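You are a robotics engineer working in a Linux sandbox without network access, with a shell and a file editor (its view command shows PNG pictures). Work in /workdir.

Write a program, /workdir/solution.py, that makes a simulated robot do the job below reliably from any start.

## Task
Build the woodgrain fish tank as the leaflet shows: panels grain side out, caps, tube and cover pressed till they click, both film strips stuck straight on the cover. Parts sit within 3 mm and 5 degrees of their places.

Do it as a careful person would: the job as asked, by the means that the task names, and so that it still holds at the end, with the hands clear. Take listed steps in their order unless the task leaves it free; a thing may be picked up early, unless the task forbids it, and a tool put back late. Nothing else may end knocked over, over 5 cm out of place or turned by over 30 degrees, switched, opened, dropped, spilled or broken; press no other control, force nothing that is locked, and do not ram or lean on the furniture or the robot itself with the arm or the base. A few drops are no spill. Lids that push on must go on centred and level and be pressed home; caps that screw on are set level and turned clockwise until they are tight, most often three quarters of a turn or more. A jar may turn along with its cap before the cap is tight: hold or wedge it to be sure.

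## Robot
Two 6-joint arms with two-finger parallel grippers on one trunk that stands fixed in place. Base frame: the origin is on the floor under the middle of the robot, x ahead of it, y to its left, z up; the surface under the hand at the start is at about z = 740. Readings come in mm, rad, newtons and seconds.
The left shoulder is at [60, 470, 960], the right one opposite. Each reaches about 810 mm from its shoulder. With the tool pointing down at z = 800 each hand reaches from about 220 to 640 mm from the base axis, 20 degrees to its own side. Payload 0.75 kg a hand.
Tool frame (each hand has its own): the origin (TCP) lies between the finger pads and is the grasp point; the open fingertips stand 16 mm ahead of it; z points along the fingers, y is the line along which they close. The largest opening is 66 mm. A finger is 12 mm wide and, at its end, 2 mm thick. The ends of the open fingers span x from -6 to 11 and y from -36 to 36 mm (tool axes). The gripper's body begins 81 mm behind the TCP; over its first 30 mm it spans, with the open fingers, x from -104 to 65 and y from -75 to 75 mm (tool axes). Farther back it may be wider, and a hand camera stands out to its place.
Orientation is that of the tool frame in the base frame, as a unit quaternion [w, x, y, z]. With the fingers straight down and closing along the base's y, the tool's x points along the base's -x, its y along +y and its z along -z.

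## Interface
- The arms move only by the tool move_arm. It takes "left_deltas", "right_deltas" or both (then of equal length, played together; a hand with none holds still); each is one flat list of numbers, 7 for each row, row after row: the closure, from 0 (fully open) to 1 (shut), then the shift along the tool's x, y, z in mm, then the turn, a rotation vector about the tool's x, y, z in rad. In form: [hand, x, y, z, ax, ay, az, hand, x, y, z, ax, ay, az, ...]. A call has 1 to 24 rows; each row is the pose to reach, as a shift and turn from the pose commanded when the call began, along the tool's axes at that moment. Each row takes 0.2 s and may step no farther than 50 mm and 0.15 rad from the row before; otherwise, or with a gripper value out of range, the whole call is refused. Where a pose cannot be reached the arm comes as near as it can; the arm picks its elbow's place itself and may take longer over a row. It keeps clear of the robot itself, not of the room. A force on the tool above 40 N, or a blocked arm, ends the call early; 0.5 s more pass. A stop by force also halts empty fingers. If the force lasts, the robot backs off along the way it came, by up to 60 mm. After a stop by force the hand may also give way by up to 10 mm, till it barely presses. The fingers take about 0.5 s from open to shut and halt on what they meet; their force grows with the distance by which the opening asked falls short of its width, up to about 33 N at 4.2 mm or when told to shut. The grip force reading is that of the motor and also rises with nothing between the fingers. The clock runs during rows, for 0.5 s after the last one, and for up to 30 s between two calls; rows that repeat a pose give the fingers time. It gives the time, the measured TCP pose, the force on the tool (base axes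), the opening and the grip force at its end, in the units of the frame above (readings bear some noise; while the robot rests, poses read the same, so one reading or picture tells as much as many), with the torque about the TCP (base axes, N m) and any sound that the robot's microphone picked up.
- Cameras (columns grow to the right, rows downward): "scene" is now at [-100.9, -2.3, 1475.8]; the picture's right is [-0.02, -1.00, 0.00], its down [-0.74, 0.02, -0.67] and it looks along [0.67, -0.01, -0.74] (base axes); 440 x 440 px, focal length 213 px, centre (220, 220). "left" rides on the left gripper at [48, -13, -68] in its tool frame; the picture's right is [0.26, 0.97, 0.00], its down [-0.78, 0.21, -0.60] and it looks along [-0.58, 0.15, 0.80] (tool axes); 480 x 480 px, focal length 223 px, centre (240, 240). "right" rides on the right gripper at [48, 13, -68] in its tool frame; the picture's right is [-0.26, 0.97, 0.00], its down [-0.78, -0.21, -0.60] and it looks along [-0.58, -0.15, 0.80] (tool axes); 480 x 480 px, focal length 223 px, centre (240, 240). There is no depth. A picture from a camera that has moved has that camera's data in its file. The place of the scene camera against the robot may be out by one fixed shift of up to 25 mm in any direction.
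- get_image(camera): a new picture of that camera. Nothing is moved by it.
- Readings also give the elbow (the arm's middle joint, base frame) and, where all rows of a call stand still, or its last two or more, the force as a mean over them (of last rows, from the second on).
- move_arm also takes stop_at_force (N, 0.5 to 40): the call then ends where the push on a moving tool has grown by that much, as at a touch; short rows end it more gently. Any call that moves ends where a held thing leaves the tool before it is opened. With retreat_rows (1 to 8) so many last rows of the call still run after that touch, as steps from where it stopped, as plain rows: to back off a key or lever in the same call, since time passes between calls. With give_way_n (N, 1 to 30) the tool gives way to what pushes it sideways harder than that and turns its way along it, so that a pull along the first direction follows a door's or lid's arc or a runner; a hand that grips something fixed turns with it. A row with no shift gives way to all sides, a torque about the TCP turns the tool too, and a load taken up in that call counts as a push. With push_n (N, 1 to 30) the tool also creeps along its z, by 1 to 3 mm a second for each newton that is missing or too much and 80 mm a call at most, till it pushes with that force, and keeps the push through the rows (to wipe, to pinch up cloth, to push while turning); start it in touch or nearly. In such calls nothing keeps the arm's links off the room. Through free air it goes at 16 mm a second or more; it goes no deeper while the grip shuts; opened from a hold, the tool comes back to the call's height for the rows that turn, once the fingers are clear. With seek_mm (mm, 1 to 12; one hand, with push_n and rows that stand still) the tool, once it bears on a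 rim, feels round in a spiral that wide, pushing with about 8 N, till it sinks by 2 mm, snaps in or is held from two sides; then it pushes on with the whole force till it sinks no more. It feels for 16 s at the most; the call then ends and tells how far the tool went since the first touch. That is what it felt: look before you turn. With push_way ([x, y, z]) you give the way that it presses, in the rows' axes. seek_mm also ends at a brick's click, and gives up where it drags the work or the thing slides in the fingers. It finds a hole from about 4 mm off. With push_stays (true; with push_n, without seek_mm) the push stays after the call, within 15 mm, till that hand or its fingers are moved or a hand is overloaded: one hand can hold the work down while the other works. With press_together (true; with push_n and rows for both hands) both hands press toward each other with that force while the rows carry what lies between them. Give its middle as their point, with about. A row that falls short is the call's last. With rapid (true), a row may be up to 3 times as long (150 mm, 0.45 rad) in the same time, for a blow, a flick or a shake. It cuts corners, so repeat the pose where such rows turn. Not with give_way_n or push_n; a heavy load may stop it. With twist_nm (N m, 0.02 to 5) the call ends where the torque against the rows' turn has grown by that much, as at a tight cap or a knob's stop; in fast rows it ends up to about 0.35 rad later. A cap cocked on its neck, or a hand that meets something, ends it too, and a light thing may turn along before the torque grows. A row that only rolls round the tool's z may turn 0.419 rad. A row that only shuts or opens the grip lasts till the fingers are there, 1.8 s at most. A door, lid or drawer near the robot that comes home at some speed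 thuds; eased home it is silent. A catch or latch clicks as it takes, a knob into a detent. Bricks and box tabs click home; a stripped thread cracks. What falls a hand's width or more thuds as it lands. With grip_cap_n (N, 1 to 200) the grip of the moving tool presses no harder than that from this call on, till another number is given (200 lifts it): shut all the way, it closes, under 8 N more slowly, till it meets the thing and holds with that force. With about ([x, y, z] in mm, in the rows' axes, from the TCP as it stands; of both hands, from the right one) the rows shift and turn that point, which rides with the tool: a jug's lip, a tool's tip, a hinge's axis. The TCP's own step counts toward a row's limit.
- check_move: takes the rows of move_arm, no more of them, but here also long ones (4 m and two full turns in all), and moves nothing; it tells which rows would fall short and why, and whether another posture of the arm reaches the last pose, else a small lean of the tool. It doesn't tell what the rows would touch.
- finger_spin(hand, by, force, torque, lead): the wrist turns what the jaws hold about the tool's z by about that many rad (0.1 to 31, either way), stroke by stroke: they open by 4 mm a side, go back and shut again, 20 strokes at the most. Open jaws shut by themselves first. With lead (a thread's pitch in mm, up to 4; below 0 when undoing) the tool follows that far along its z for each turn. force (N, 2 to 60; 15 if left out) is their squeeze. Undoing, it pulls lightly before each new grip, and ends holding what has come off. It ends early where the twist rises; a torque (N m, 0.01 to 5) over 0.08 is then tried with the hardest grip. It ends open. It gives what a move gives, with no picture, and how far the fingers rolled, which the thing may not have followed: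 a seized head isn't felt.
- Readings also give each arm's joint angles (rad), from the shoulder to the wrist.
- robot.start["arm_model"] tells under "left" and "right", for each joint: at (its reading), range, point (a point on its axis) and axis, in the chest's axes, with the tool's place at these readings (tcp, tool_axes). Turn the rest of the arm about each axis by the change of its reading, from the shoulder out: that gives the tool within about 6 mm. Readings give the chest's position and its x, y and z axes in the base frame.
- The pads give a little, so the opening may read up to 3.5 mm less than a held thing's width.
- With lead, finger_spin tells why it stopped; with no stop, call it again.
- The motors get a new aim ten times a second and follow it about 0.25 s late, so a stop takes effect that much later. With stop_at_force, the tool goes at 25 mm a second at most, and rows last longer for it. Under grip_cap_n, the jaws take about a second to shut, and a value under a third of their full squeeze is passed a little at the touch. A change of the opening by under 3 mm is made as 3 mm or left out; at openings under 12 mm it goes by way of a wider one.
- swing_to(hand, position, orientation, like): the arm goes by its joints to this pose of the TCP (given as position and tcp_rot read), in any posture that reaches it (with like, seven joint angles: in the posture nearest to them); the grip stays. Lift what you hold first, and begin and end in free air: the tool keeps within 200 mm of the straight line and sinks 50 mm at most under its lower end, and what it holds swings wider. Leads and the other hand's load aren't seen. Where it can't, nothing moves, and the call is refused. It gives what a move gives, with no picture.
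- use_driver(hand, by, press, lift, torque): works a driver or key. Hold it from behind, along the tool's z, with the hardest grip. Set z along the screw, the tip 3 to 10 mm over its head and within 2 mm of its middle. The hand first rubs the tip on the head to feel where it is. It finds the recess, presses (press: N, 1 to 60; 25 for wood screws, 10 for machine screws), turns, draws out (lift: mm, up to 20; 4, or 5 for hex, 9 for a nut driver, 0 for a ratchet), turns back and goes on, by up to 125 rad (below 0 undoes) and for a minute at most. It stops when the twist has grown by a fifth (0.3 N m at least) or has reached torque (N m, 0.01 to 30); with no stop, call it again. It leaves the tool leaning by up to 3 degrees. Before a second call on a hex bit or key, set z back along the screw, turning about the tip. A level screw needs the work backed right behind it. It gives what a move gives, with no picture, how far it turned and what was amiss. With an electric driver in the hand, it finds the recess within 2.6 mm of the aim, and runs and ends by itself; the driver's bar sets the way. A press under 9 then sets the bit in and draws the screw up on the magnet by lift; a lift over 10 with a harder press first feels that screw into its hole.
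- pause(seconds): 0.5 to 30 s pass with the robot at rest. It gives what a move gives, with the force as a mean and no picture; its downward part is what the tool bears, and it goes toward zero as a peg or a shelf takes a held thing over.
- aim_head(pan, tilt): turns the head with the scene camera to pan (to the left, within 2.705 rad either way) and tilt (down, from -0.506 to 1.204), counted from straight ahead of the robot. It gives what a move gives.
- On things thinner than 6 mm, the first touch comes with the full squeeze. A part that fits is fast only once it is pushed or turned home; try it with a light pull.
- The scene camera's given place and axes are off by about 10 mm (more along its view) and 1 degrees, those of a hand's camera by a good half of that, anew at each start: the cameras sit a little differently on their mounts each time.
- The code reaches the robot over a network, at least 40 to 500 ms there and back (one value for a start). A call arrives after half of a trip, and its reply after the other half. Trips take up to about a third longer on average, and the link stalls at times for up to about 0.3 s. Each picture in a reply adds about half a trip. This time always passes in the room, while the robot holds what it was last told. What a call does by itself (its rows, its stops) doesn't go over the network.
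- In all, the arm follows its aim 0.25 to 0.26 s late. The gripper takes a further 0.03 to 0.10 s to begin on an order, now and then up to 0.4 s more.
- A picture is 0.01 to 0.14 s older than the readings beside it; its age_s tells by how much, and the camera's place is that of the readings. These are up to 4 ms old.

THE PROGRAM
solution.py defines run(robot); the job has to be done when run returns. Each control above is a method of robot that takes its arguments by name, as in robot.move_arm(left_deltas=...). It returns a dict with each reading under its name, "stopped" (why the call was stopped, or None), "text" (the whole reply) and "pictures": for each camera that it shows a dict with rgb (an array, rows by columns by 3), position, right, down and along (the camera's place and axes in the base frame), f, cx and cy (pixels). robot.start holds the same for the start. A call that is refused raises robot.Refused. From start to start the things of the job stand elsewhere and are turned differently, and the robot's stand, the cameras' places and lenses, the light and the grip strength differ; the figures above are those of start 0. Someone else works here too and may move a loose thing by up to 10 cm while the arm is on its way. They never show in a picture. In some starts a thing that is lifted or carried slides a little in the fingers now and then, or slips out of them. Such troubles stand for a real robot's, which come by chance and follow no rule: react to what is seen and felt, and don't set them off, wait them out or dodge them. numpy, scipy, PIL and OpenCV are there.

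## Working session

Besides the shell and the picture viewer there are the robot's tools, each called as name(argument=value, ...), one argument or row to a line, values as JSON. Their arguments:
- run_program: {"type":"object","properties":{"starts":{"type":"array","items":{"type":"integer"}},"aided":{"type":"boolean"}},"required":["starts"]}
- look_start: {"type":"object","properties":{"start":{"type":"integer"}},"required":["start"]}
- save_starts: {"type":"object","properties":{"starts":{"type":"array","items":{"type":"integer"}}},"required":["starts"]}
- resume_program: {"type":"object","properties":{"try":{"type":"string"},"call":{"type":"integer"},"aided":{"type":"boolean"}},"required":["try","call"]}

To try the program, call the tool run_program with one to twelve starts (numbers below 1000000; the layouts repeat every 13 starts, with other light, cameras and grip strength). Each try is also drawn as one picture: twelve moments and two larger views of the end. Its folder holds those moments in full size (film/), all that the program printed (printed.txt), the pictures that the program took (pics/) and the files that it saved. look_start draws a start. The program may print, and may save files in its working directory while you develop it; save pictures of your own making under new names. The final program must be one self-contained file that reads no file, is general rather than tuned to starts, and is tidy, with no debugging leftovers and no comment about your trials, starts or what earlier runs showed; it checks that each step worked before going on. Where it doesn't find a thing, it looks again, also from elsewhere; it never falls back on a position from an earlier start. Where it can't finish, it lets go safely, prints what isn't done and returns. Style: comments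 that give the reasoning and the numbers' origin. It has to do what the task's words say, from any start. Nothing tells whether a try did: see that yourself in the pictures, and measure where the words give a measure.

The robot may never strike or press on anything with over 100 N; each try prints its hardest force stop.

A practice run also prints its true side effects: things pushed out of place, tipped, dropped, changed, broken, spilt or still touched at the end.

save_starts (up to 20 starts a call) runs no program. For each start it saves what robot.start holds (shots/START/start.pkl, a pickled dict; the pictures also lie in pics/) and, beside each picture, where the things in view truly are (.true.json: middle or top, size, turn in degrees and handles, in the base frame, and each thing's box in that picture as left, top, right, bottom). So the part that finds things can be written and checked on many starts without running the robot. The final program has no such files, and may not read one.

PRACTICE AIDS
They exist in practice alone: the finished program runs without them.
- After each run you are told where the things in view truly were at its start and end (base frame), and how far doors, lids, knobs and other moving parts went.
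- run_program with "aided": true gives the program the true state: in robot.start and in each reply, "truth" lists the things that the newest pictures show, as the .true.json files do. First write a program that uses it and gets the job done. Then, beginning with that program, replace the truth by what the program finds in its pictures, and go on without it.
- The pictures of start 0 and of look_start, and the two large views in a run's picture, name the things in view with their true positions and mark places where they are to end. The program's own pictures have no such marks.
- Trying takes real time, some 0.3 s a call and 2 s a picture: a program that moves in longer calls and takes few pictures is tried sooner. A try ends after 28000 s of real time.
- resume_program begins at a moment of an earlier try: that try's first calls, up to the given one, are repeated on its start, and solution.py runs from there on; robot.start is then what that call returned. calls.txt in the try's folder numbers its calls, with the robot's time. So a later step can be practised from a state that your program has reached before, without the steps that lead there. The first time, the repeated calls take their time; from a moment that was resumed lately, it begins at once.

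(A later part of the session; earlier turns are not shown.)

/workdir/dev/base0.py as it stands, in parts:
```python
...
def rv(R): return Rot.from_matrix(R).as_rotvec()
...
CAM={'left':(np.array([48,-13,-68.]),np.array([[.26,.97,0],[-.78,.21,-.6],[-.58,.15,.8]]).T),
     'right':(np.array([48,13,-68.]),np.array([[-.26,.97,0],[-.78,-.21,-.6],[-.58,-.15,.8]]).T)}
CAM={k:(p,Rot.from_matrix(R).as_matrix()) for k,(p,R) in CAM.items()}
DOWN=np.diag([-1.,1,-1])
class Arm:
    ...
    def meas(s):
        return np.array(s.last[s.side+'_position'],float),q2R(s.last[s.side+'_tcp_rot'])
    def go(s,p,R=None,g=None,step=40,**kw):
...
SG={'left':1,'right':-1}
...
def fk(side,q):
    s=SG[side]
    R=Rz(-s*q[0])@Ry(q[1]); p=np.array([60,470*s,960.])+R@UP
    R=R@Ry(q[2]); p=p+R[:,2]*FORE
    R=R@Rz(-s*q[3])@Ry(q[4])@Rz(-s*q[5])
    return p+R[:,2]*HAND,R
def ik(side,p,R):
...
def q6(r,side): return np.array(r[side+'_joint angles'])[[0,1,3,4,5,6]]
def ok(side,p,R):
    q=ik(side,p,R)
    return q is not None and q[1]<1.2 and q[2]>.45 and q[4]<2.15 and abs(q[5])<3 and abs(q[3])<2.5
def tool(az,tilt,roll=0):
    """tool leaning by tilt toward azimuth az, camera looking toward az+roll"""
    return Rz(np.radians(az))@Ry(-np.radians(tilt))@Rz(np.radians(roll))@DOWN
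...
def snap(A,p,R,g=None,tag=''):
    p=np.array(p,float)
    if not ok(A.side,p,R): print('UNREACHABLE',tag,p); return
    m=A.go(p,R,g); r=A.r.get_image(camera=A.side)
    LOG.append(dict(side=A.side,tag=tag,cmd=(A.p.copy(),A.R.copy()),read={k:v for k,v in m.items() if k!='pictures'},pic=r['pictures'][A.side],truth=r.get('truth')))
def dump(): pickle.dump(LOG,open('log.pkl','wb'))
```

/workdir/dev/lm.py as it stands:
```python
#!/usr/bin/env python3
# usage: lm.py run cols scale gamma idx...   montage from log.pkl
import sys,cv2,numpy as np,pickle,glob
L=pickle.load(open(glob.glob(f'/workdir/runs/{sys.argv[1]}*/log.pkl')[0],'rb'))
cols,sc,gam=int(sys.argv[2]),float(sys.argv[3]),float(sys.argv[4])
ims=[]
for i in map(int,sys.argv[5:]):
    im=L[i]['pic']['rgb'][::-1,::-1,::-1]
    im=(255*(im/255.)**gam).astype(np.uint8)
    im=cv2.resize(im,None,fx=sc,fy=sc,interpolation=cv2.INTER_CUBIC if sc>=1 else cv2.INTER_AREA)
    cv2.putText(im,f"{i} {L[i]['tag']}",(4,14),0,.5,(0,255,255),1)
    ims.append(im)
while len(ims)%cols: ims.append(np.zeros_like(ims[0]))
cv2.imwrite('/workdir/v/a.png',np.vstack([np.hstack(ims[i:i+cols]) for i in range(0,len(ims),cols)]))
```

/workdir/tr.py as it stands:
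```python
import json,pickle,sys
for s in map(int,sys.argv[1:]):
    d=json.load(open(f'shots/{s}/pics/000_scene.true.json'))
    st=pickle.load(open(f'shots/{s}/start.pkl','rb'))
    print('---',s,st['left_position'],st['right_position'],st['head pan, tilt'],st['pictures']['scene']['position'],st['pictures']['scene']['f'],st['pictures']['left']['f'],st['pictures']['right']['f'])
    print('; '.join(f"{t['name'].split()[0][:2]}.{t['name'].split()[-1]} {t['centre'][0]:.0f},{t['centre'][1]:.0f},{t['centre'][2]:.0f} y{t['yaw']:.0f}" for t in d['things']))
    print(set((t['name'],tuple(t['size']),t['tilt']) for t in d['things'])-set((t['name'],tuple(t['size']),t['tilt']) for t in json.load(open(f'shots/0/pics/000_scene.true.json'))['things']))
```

View /workdir/v/a.png

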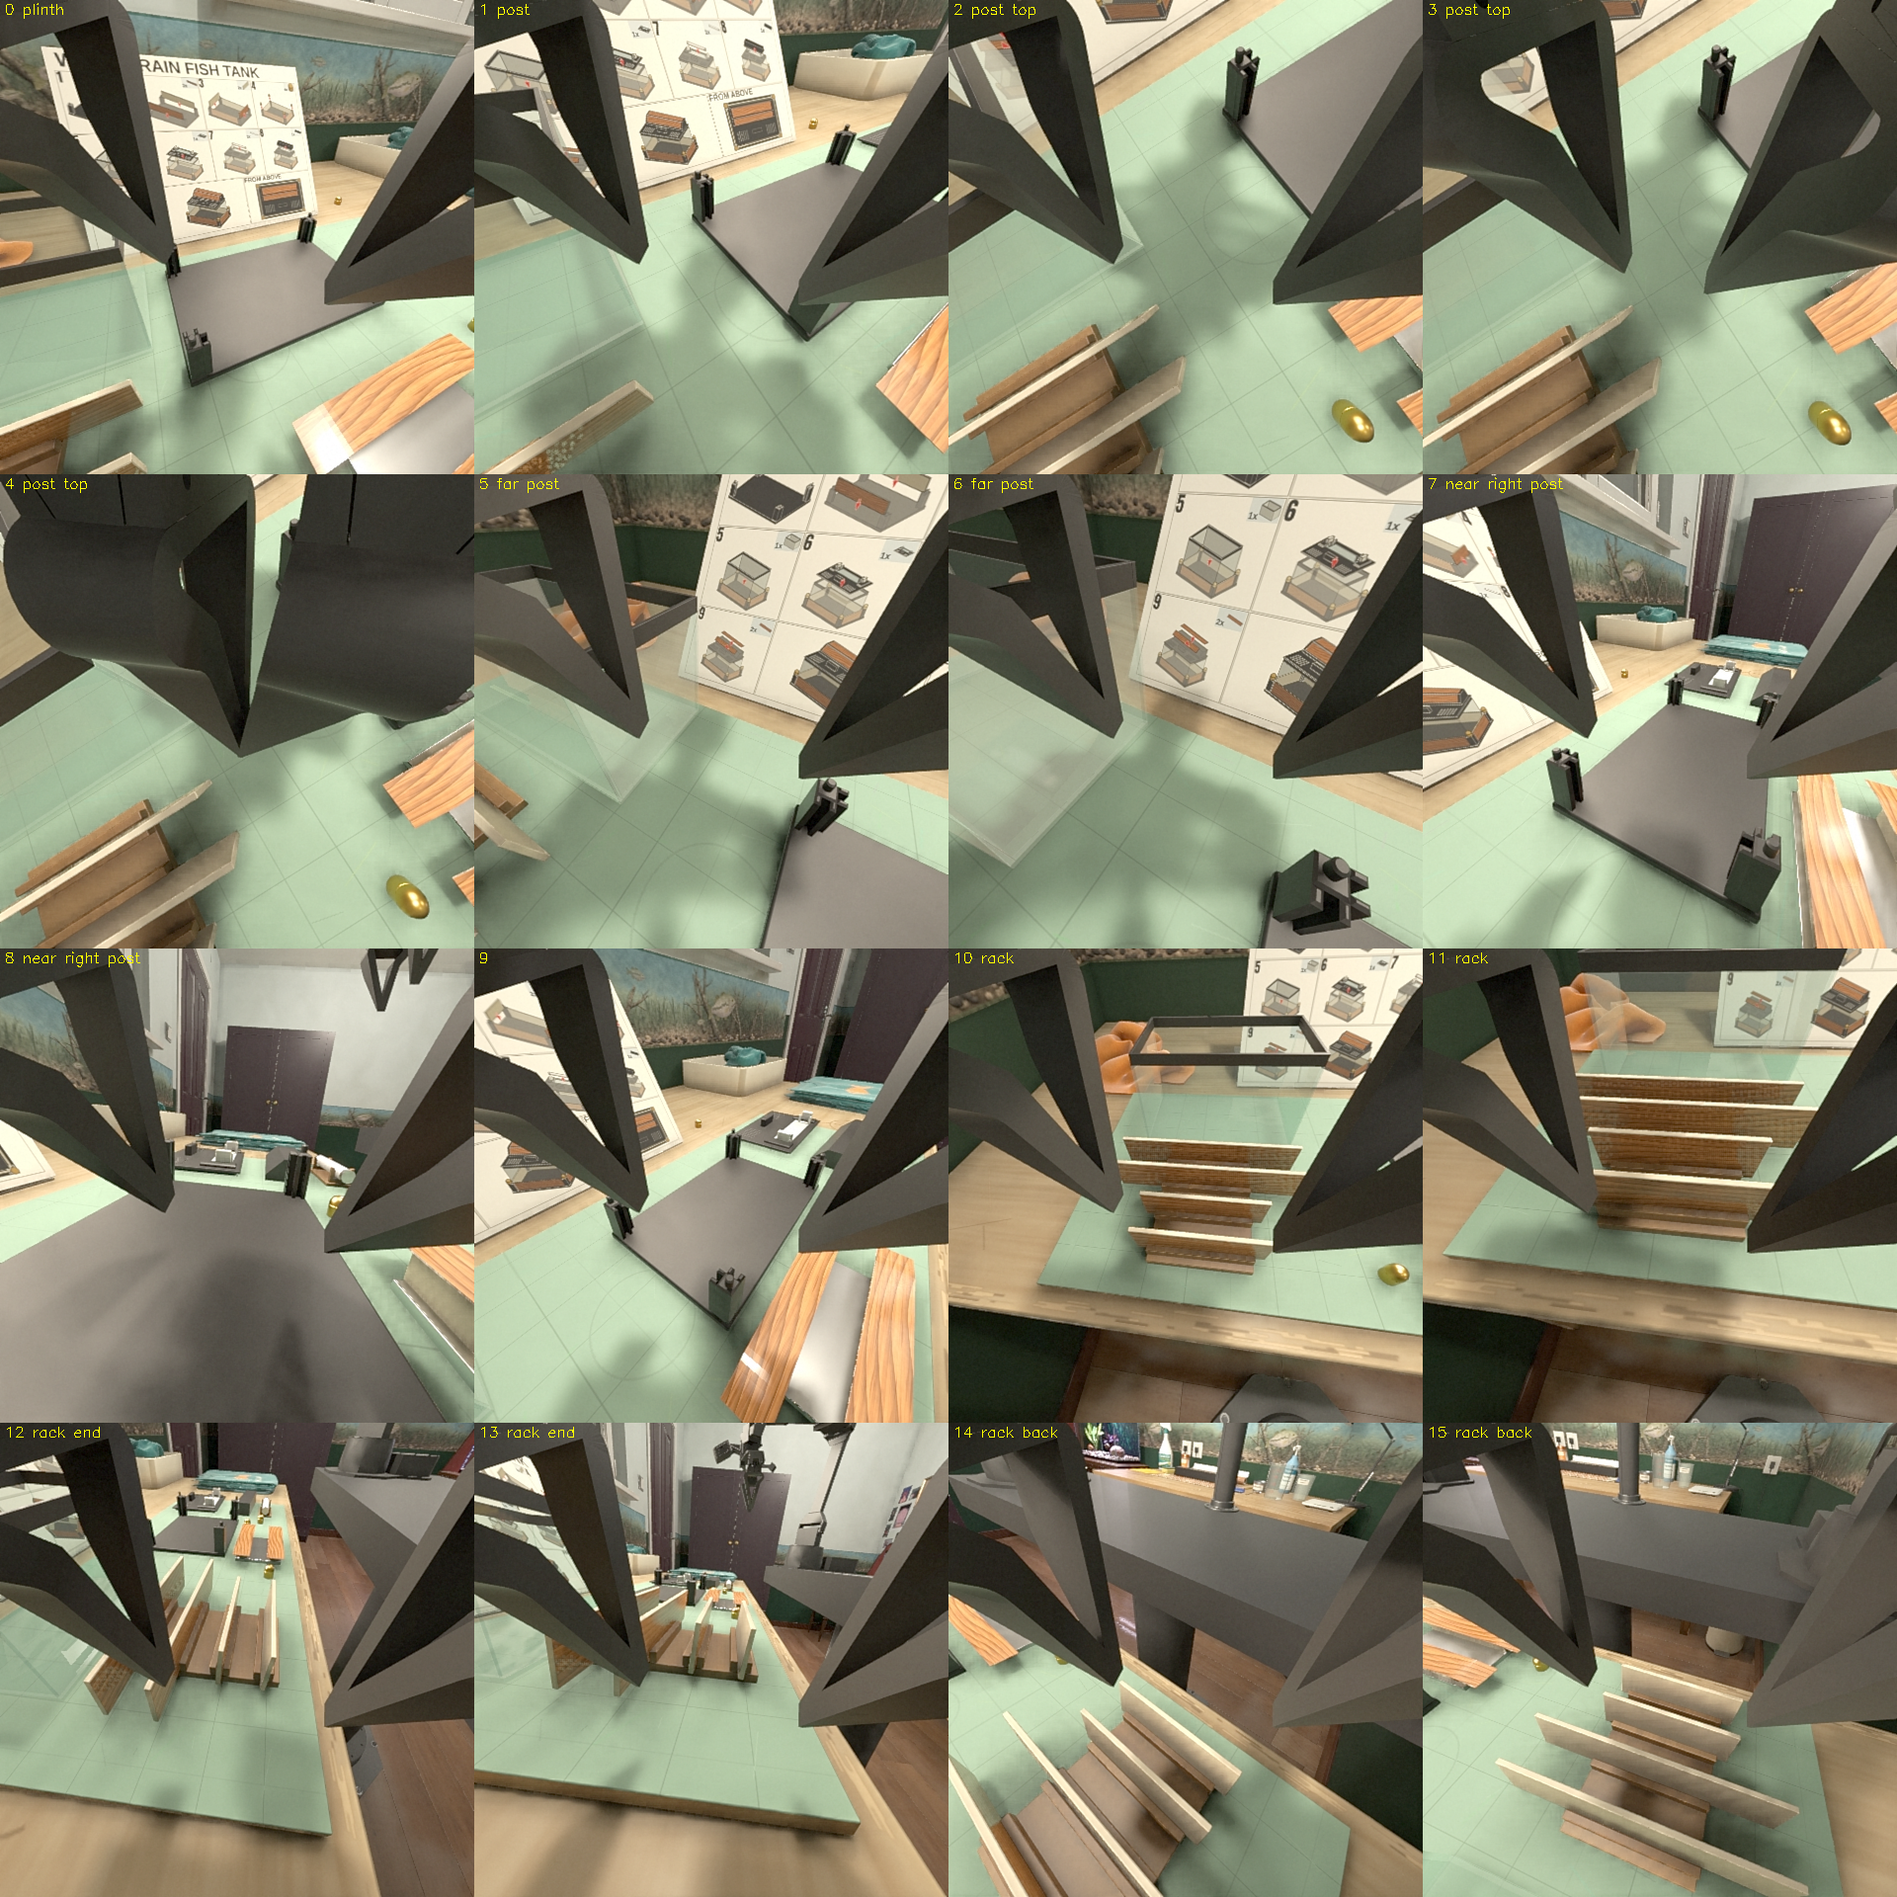

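```bash
cd /workdir; dev/lm.py 004 4 1 0.7 16 17 18 19 20 21 22 23 24 25 26 27
```

```text
(no output)
```

View /workdir/v/a.png

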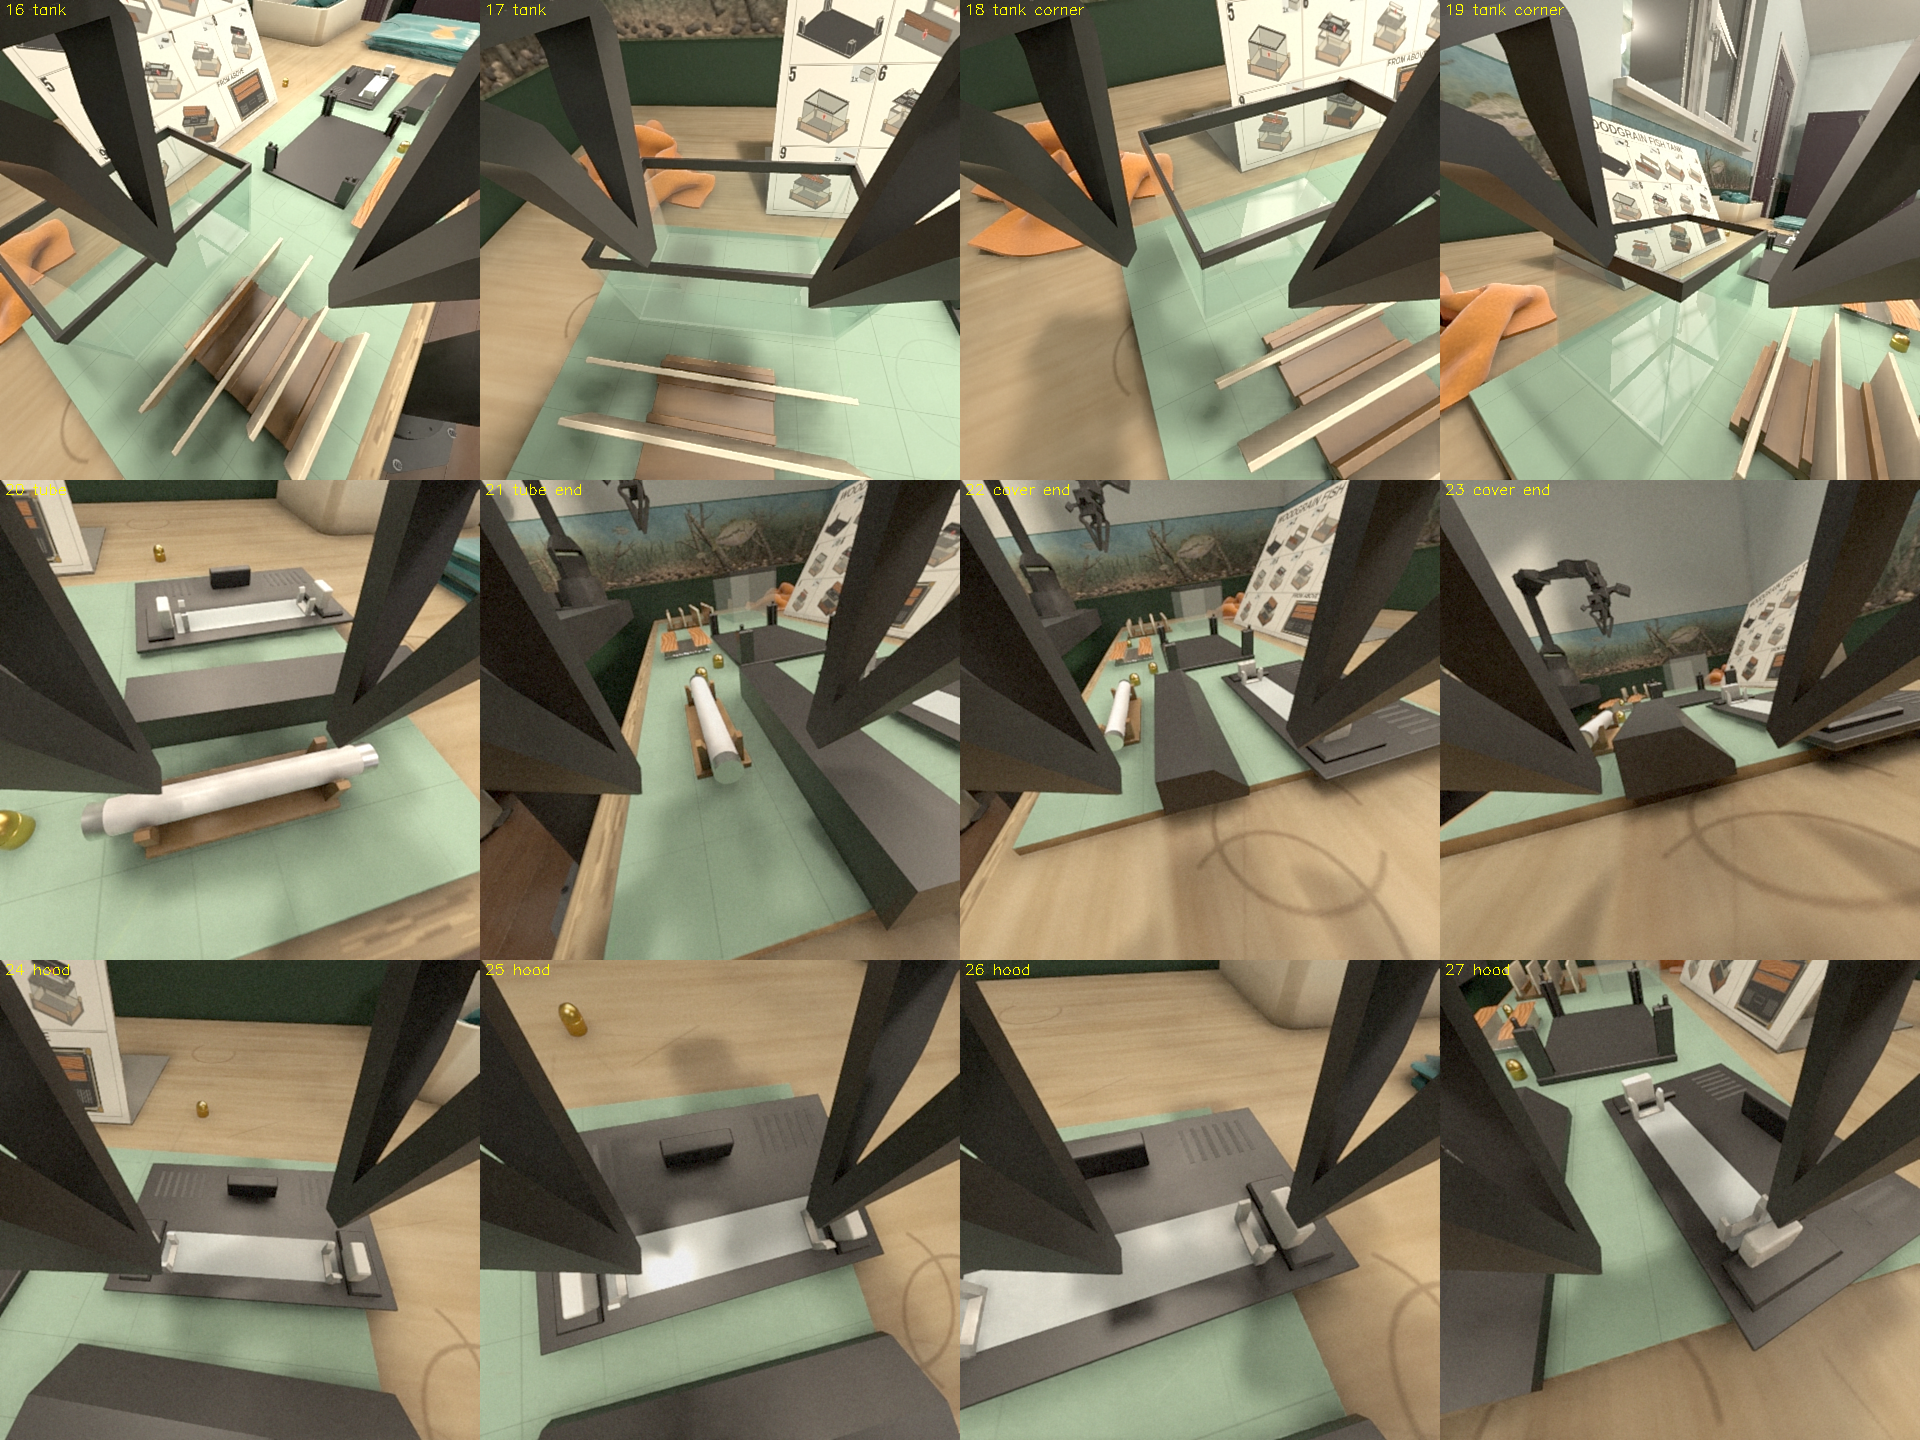

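```bash
cd /workdir; dev/lm.py 004 4 1 0.7 28 29 30 32 33 34 35 38; cp v/a.png v/b.png; cat > dev/zm.py <<'E'
#!/usr/bin/env python3
# usage: zm.py run cols gamma idx:cx:cy:half ...  (coordinates in the upside-down montage view)
import sys,cv2,numpy as np,pickle,glob
L=pickle.load(open(glob.glob(f'/workdir/runs/{sys.argv[1]}*/log.pkl')[0],'rb'))
cols,gam=int(sys.argv[2]),float(sys.argv[3])
ims=[]
for a in sys.argv[4:]:
    i,x,y,h=map(int,a.split(':'))
    im=L[i]['pic']['rgb'][::-1,::-1,::-1]
    im=cv2.getRectSubPix(np.ascontiguousarray(im),(2*h,2*h),(x-.5,y-.5))
    im=cv2.resize(im,(480,480),interpolation=cv2.INTER_CUBIC)
    im=(255*(im/255.)**gam).astype(np.uint8)
    cv2.putText(im,a,(4,14),0,.5,(0,255,255),1)
    ims.append(im)
while len(ims)%cols: ims.append(np.zeros_like(ims[0]))
cv2.imwrite('/workdir/v/a.png',np.vstack([np.hstack(ims[i:i+cols]) for i in range(0,len(ims),cols)]))
E
chmod +x dev/zm.py; dev/zm.py 004 3 0.55 6:380:425:55 7:340:400:55 7:145:310:45 26:320:265:65 27:320:280:75 27:200:135:35
```

```text
(no output)
```

View /workdir/v/b.png

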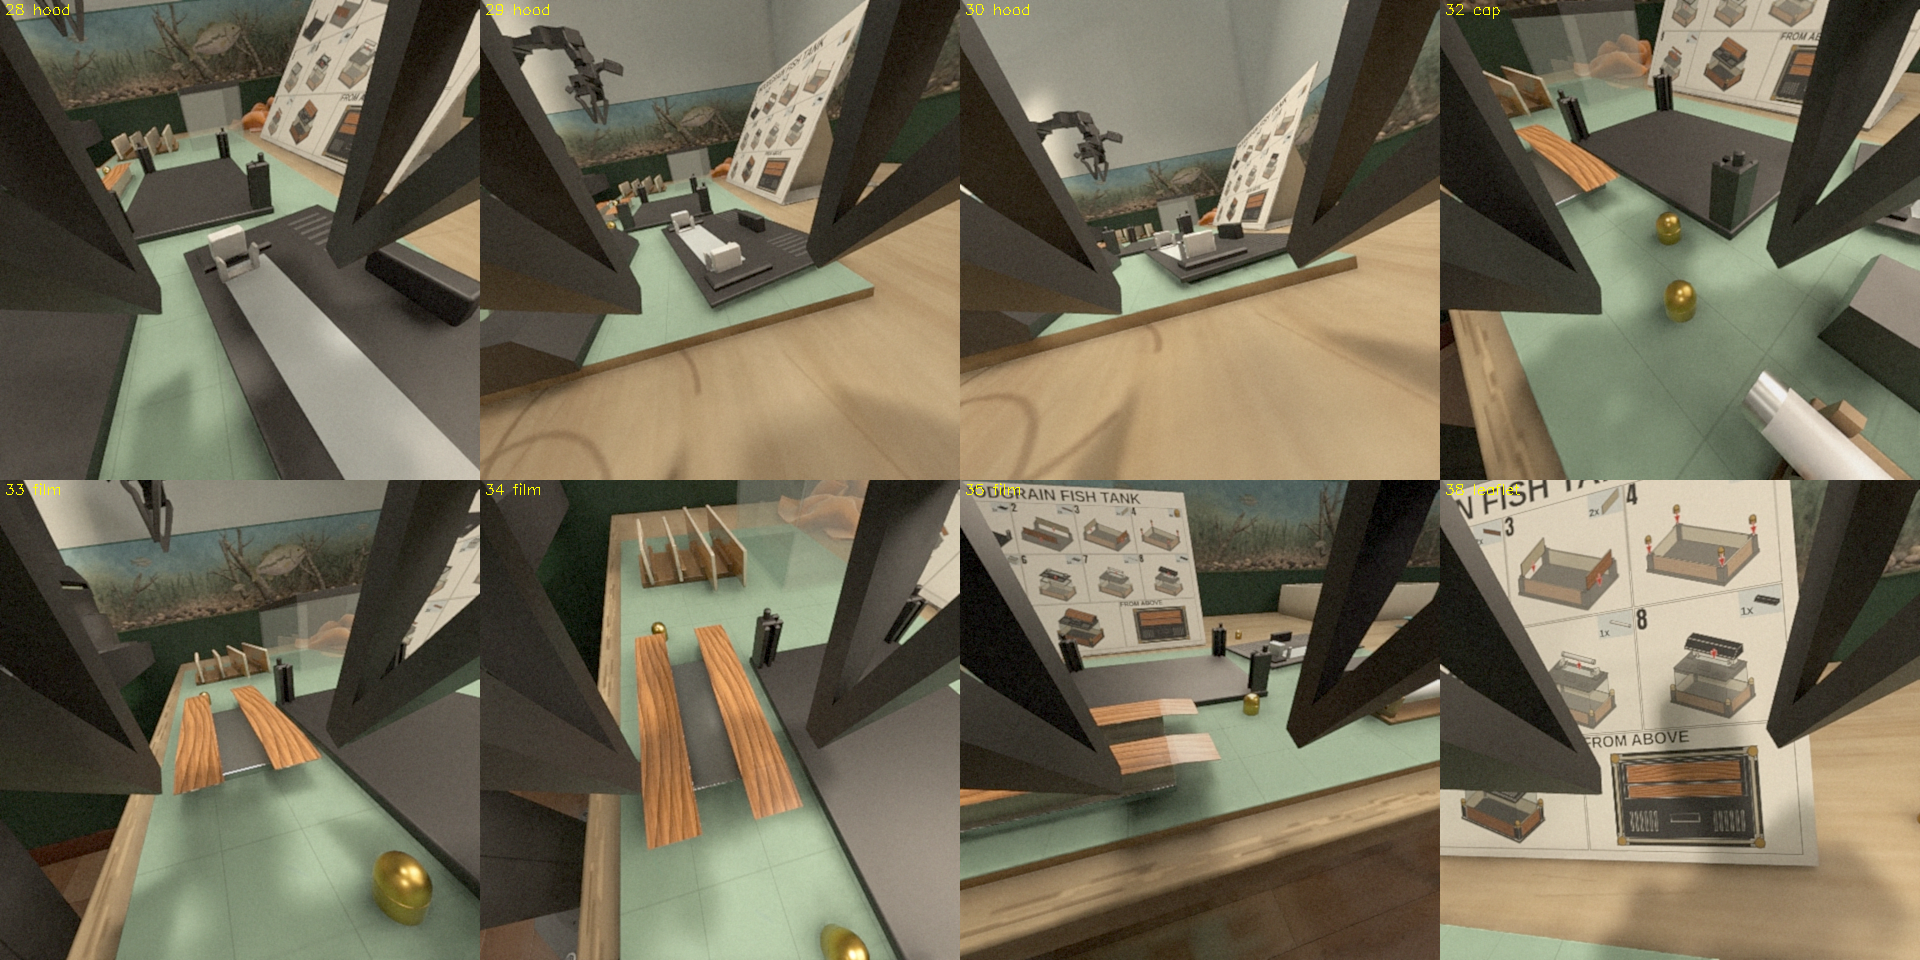

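View /workdir/v/a.png

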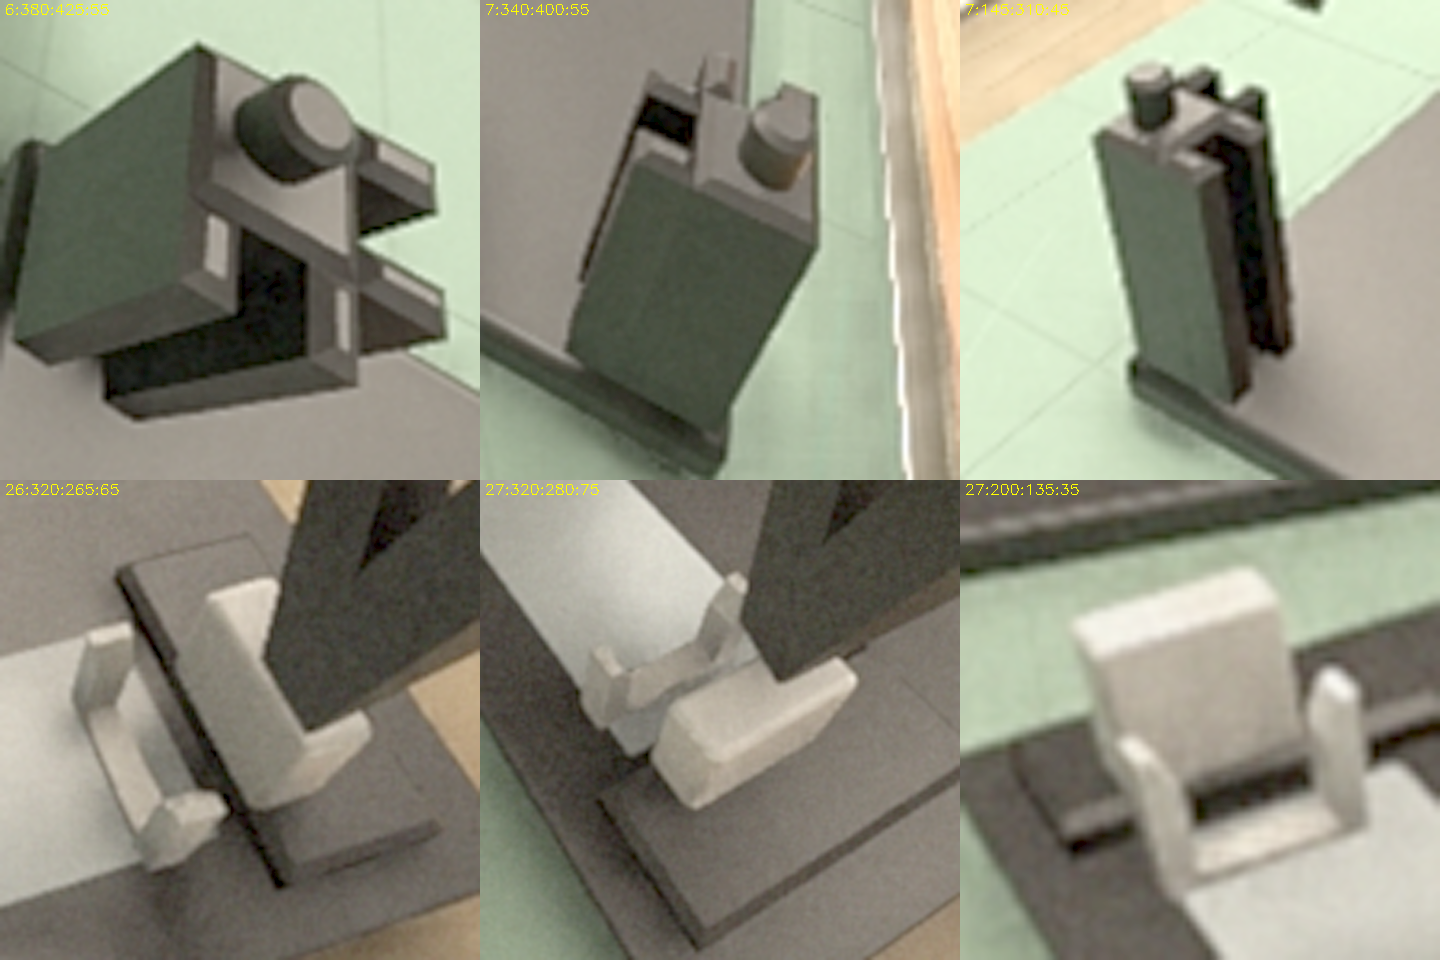

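```bash
cd /workdir
cat > t.py <<'E'
exec(open('dev/base0.py').read())
def jac(side,q):
    p,R=fk(side,q); J=np.zeros((6,6))
    for i in range(6):
        d=np.zeros(6); d[i]=1e-5
        p2,R2=fk(side,q+d); J[:3,i]=(p2-p)/1e-5; J[3:,i]=rv(R2@R.T)/1e-5
    return J
L=pickle.load(open('runs/004_start0/log.pkl','rb'))
for l in L[:36]:
    s=l['side']; r=l['read']; q=q6(r,s); qc=ik(s,*l['cmd'])
    J=jac(s,q); tau=J[:3].T@r[s+'_force']/1000+J[3:].T@r[s+'_ft_torque']
    print(s[0],((qc-q)*1000).round(0),-tau)
E
python3 t.py; ls -la --time-style=full-iso runs/004_start0 | head
```

```text
l [ -2.  15.   7.  -7. -11.   1.] [ 0.02  1.14  0.77  0.03  0.08 -0.01]
l [ -6.   4.   7.   2.  -5. -10.] [ 0.35 -0.8  -1.84  0.13 -0.95  0.01]
l [-3.  8. -0. -9.  2. -6.] [-0.   -0.46 -1.51  0.12 -1.5  -0.07]
l [ -2.  -4.  19.  -9. -10.  -4.] [-0.2  -0.77 -1.69 -0.08 -1.53 -0.01]
l [  0.  -6.  21.  -9. -12.  -2.] [-0.39 -0.61 -1.58 -0.13 -1.48  0.  ]
l [  3. -33.   5. -15.  -7.   9.] [ 0.13  0.45  2.18  0.08  1.79 -0.02]
l [ -5.  14. -13.  -5.  -2.  -2.] [ 0.44 -1.7  -2.34  0.04 -1.57 -0.01]
l [  1. -25.  -2.  -4.  -1.   5.] [ 0.35 -0.64  1.04  0.03  0.8   0.03]
l [ 2.  8. -5.  8.  1. -6.] [-1.1  -0.36 -1.46  0.13 -1.04  0.03]
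l [  6. -24.   2.  -6.   5.   9.] [ 0.36 -0.06  1.29  0.05  0.99 -0.01]
l [  2. -20.  16.  -5.   1.  16.] [0.18 0.05 1.29 0.11 0.92 0.01]
l [  7.  15.  12.  -9. -15.  14.] [0.18 0.24 0.4  0.11 0.03 0.03]
l [ -8.   1. -10. -11.   5.   1.] [-0.27 -0.41 -0.88  0.   -0.27  0.01]
l [-5. 13.  1. -8. -3.  9.] [-0.12  0.14  0.06 -0.03  0.05  0.03]
l [  8. -10. -11. -15.   6.   2.] [-0.02 -0.58 -0.5   0.    0.07 -0.03]
l [  1.  13. -10.  -9.   4.  -0.] [ 0.12 -0.78 -1.61  0.16 -0.66 -0.  ]
l [  6. -23.  -5. -10.   2.   8.] [-0.16 -0.76 -0.32 -0.05  0.26  0.03]
l [-0. 11. -7. -9.  0. 12.] [-0.01 -0.58 -1.7   0.03 -0.87  0.02]
l [  0. -27.   9. -14.  -5.   4.] [ 0.12  0.31  1.92  0.06  1.11 -0.  ]
l [-6. -2.  7.  2. -5. -7.] [-0.4   0.42  0.69 -0.27  0.14  0.01]
r [-1. 14.  8. -5. -9.  9.] [-0.2   0.63  0.8  -0.02  0.15  0.02]
r [ -4.   7.  -9. -23.   2.  17.] [-0.3   0.02 -1.25  0.15 -0.6   0.01]
r [ -1.   5. -17. -30.   5.  19.] [-0.5  -0.41 -1.31  0.02 -0.58 -0.02]
r [ -8.   7. -17. -16.   4.  14.] [-0.75 -0.07 -1.44  0.27 -0.78  0.03]
r [  0.  13. -16. -14.   9.   5.] [ 0.04 -0.43 -1.58  0.01 -0.82  0.01]
r [  1.  12. -16. -10.   7.  16.] [ 0.29 -0.28 -1.52  0.2  -1.06 -0.  ]
r [ -6. -28.  16. -21. -14.   8.] [-0.3   1.66  2.16 -0.14  0.75 -0.02]
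r [  3. -18.   4. -16.  -2.   2.] [ 0.63  1.39  1.82  0.23  0.68 -0.05]
r [  4.   5.   2.   3. -18.  -3.] [-0.15 -0.38 -1.37  0.2  -0.85  0.01]
r [ -5.   4. -24. -14.  10.  12.] [-0.67 -0.35 -1.54  0.21 -0.88  0.02]
r [ -5.   4. -19.  -7.   6.   9.] [-0.62 -0.18 -1.53  0.38 -0.97 -0.  ]
r [ 13. -20. -11. -19.   7.  21.] [-0.01 -1.22 -1.08  0.06 -0.07 -0.02]
r [ 5. 13. -8. -3. -7.  2.] [-0.03 -0.63 -1.8   0.01 -0.98 -0.01]
r [-2. 14. -5.  2. -0. -5.] [-0.25 -0.29 -1.06  0.22 -0.36  0.06]
r [  5.  15. -12.  -7.   5.   3.] [-0.4  -0.13 -1.54 -0.19 -1.05 -0.02]
r [  3. -24.   7.   4.   3.  -1.] [-0.27 -0.22  1.21  0.07  0.95 -0.03]
total 27616
drwxr-xr-x 4 agent agent     4096 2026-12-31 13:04:17.780087578 +0000 .
drwxr-xr-x 5 agent agent     4096 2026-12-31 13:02:54.540084067 +0000 ..
-rw-r--r-- 1 agent agent     1561 1970-01-01 00:00:00.000000000 +0000 calls.txt
drwxr-xr-x 2 agent agent     4096 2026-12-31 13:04:17.768087577 +0000 film
-rw-r--r-- 1 agent agent   996916 1970-01-01 00:00:00.000000000 +0000 film.png
-rw-r--r-- 1 agent agent 27239099 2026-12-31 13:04:10.932087289 +0000 log.pkl
drwxr-xr-x 2 agent agent     4096 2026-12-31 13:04:08.902117536 +0000 pics
-rw-r--r-- 1 agent agent     6156 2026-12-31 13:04:10.908726531 +0000 printed.txt
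-rw-r--r-- 1 agent agent     6024 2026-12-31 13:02:54.549118914 +0000 solution.py
```

```bash
cd /workdir; cat dev/base0.py > solution.py; cat >> solution.py <<'E'
def resync(A):
    if 'out of reach' in A.last['text'] or A.last['stopped']:
        print('RESYNC'); A.p,A.R=A.meas()
def run(robot):
    L=Arm(robot,'left'); R=Arm(robot,'right')
    rng=np.random.default_rng(1)
    R.go([300,-520,1050])
    # joint steps
    L.go([480,100,900],tool(-40,15))
    q0=ik('left',L.p,L.R)
    seq=list(range(0,40,4))+list(range(40,-40,-4))+list(range(-40,1,4))
    for k in seq:
        p,Rm=fk('left',q0+k*1e-3*np.array([1,1,-1,1,-1,1]))
        snap(L,p,Rm,tag='step')
    for A,o in ((L,R),(R,L)):
        o.go([300,520*SG[o.side],1050],DOWN)
        A.go([330,200*SG[A.side],1000],DOWN)
        n=0; s=SG[A.side]
        while n<50:
            p=np.array([rng.uniform(280,560),s*rng.uniform(-60,400),rng.uniform(860,1020)])
            if s>0: p[2]=rng.uniform(930,1020)
            az=np.degrees(np.arctan2(p[1]-470*s,p[0]-60))
            a2=az+rng.uniform(-70,70)
            Rm=tool(a2,rng.uniform(-20,35),az-a2+rng.uniform(-140,140))
            cp,cR=CAM[A.side]; c=p+Rm@cp; d=(Rm@cR)@np.array([0,-.3,1])
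            hit=c+d*(749-c[2])/d[2]
            if not ok(A.side,p,Rm) or d[2]>-.3 or not(300<hit[0]<640 and abs(hit[1]-30)<400): continue
            q=ik(A.side,p,Rm); qa=ik(A.side,A.p,A.R)
            if qa is not None and abs(q[5]-qa[5])>2.2 or q[4]<.3: continue
            snap(A,p,Rm,tag='cal'); resync(A); n+=1
    dump()
E
```

```text
(no output)
```

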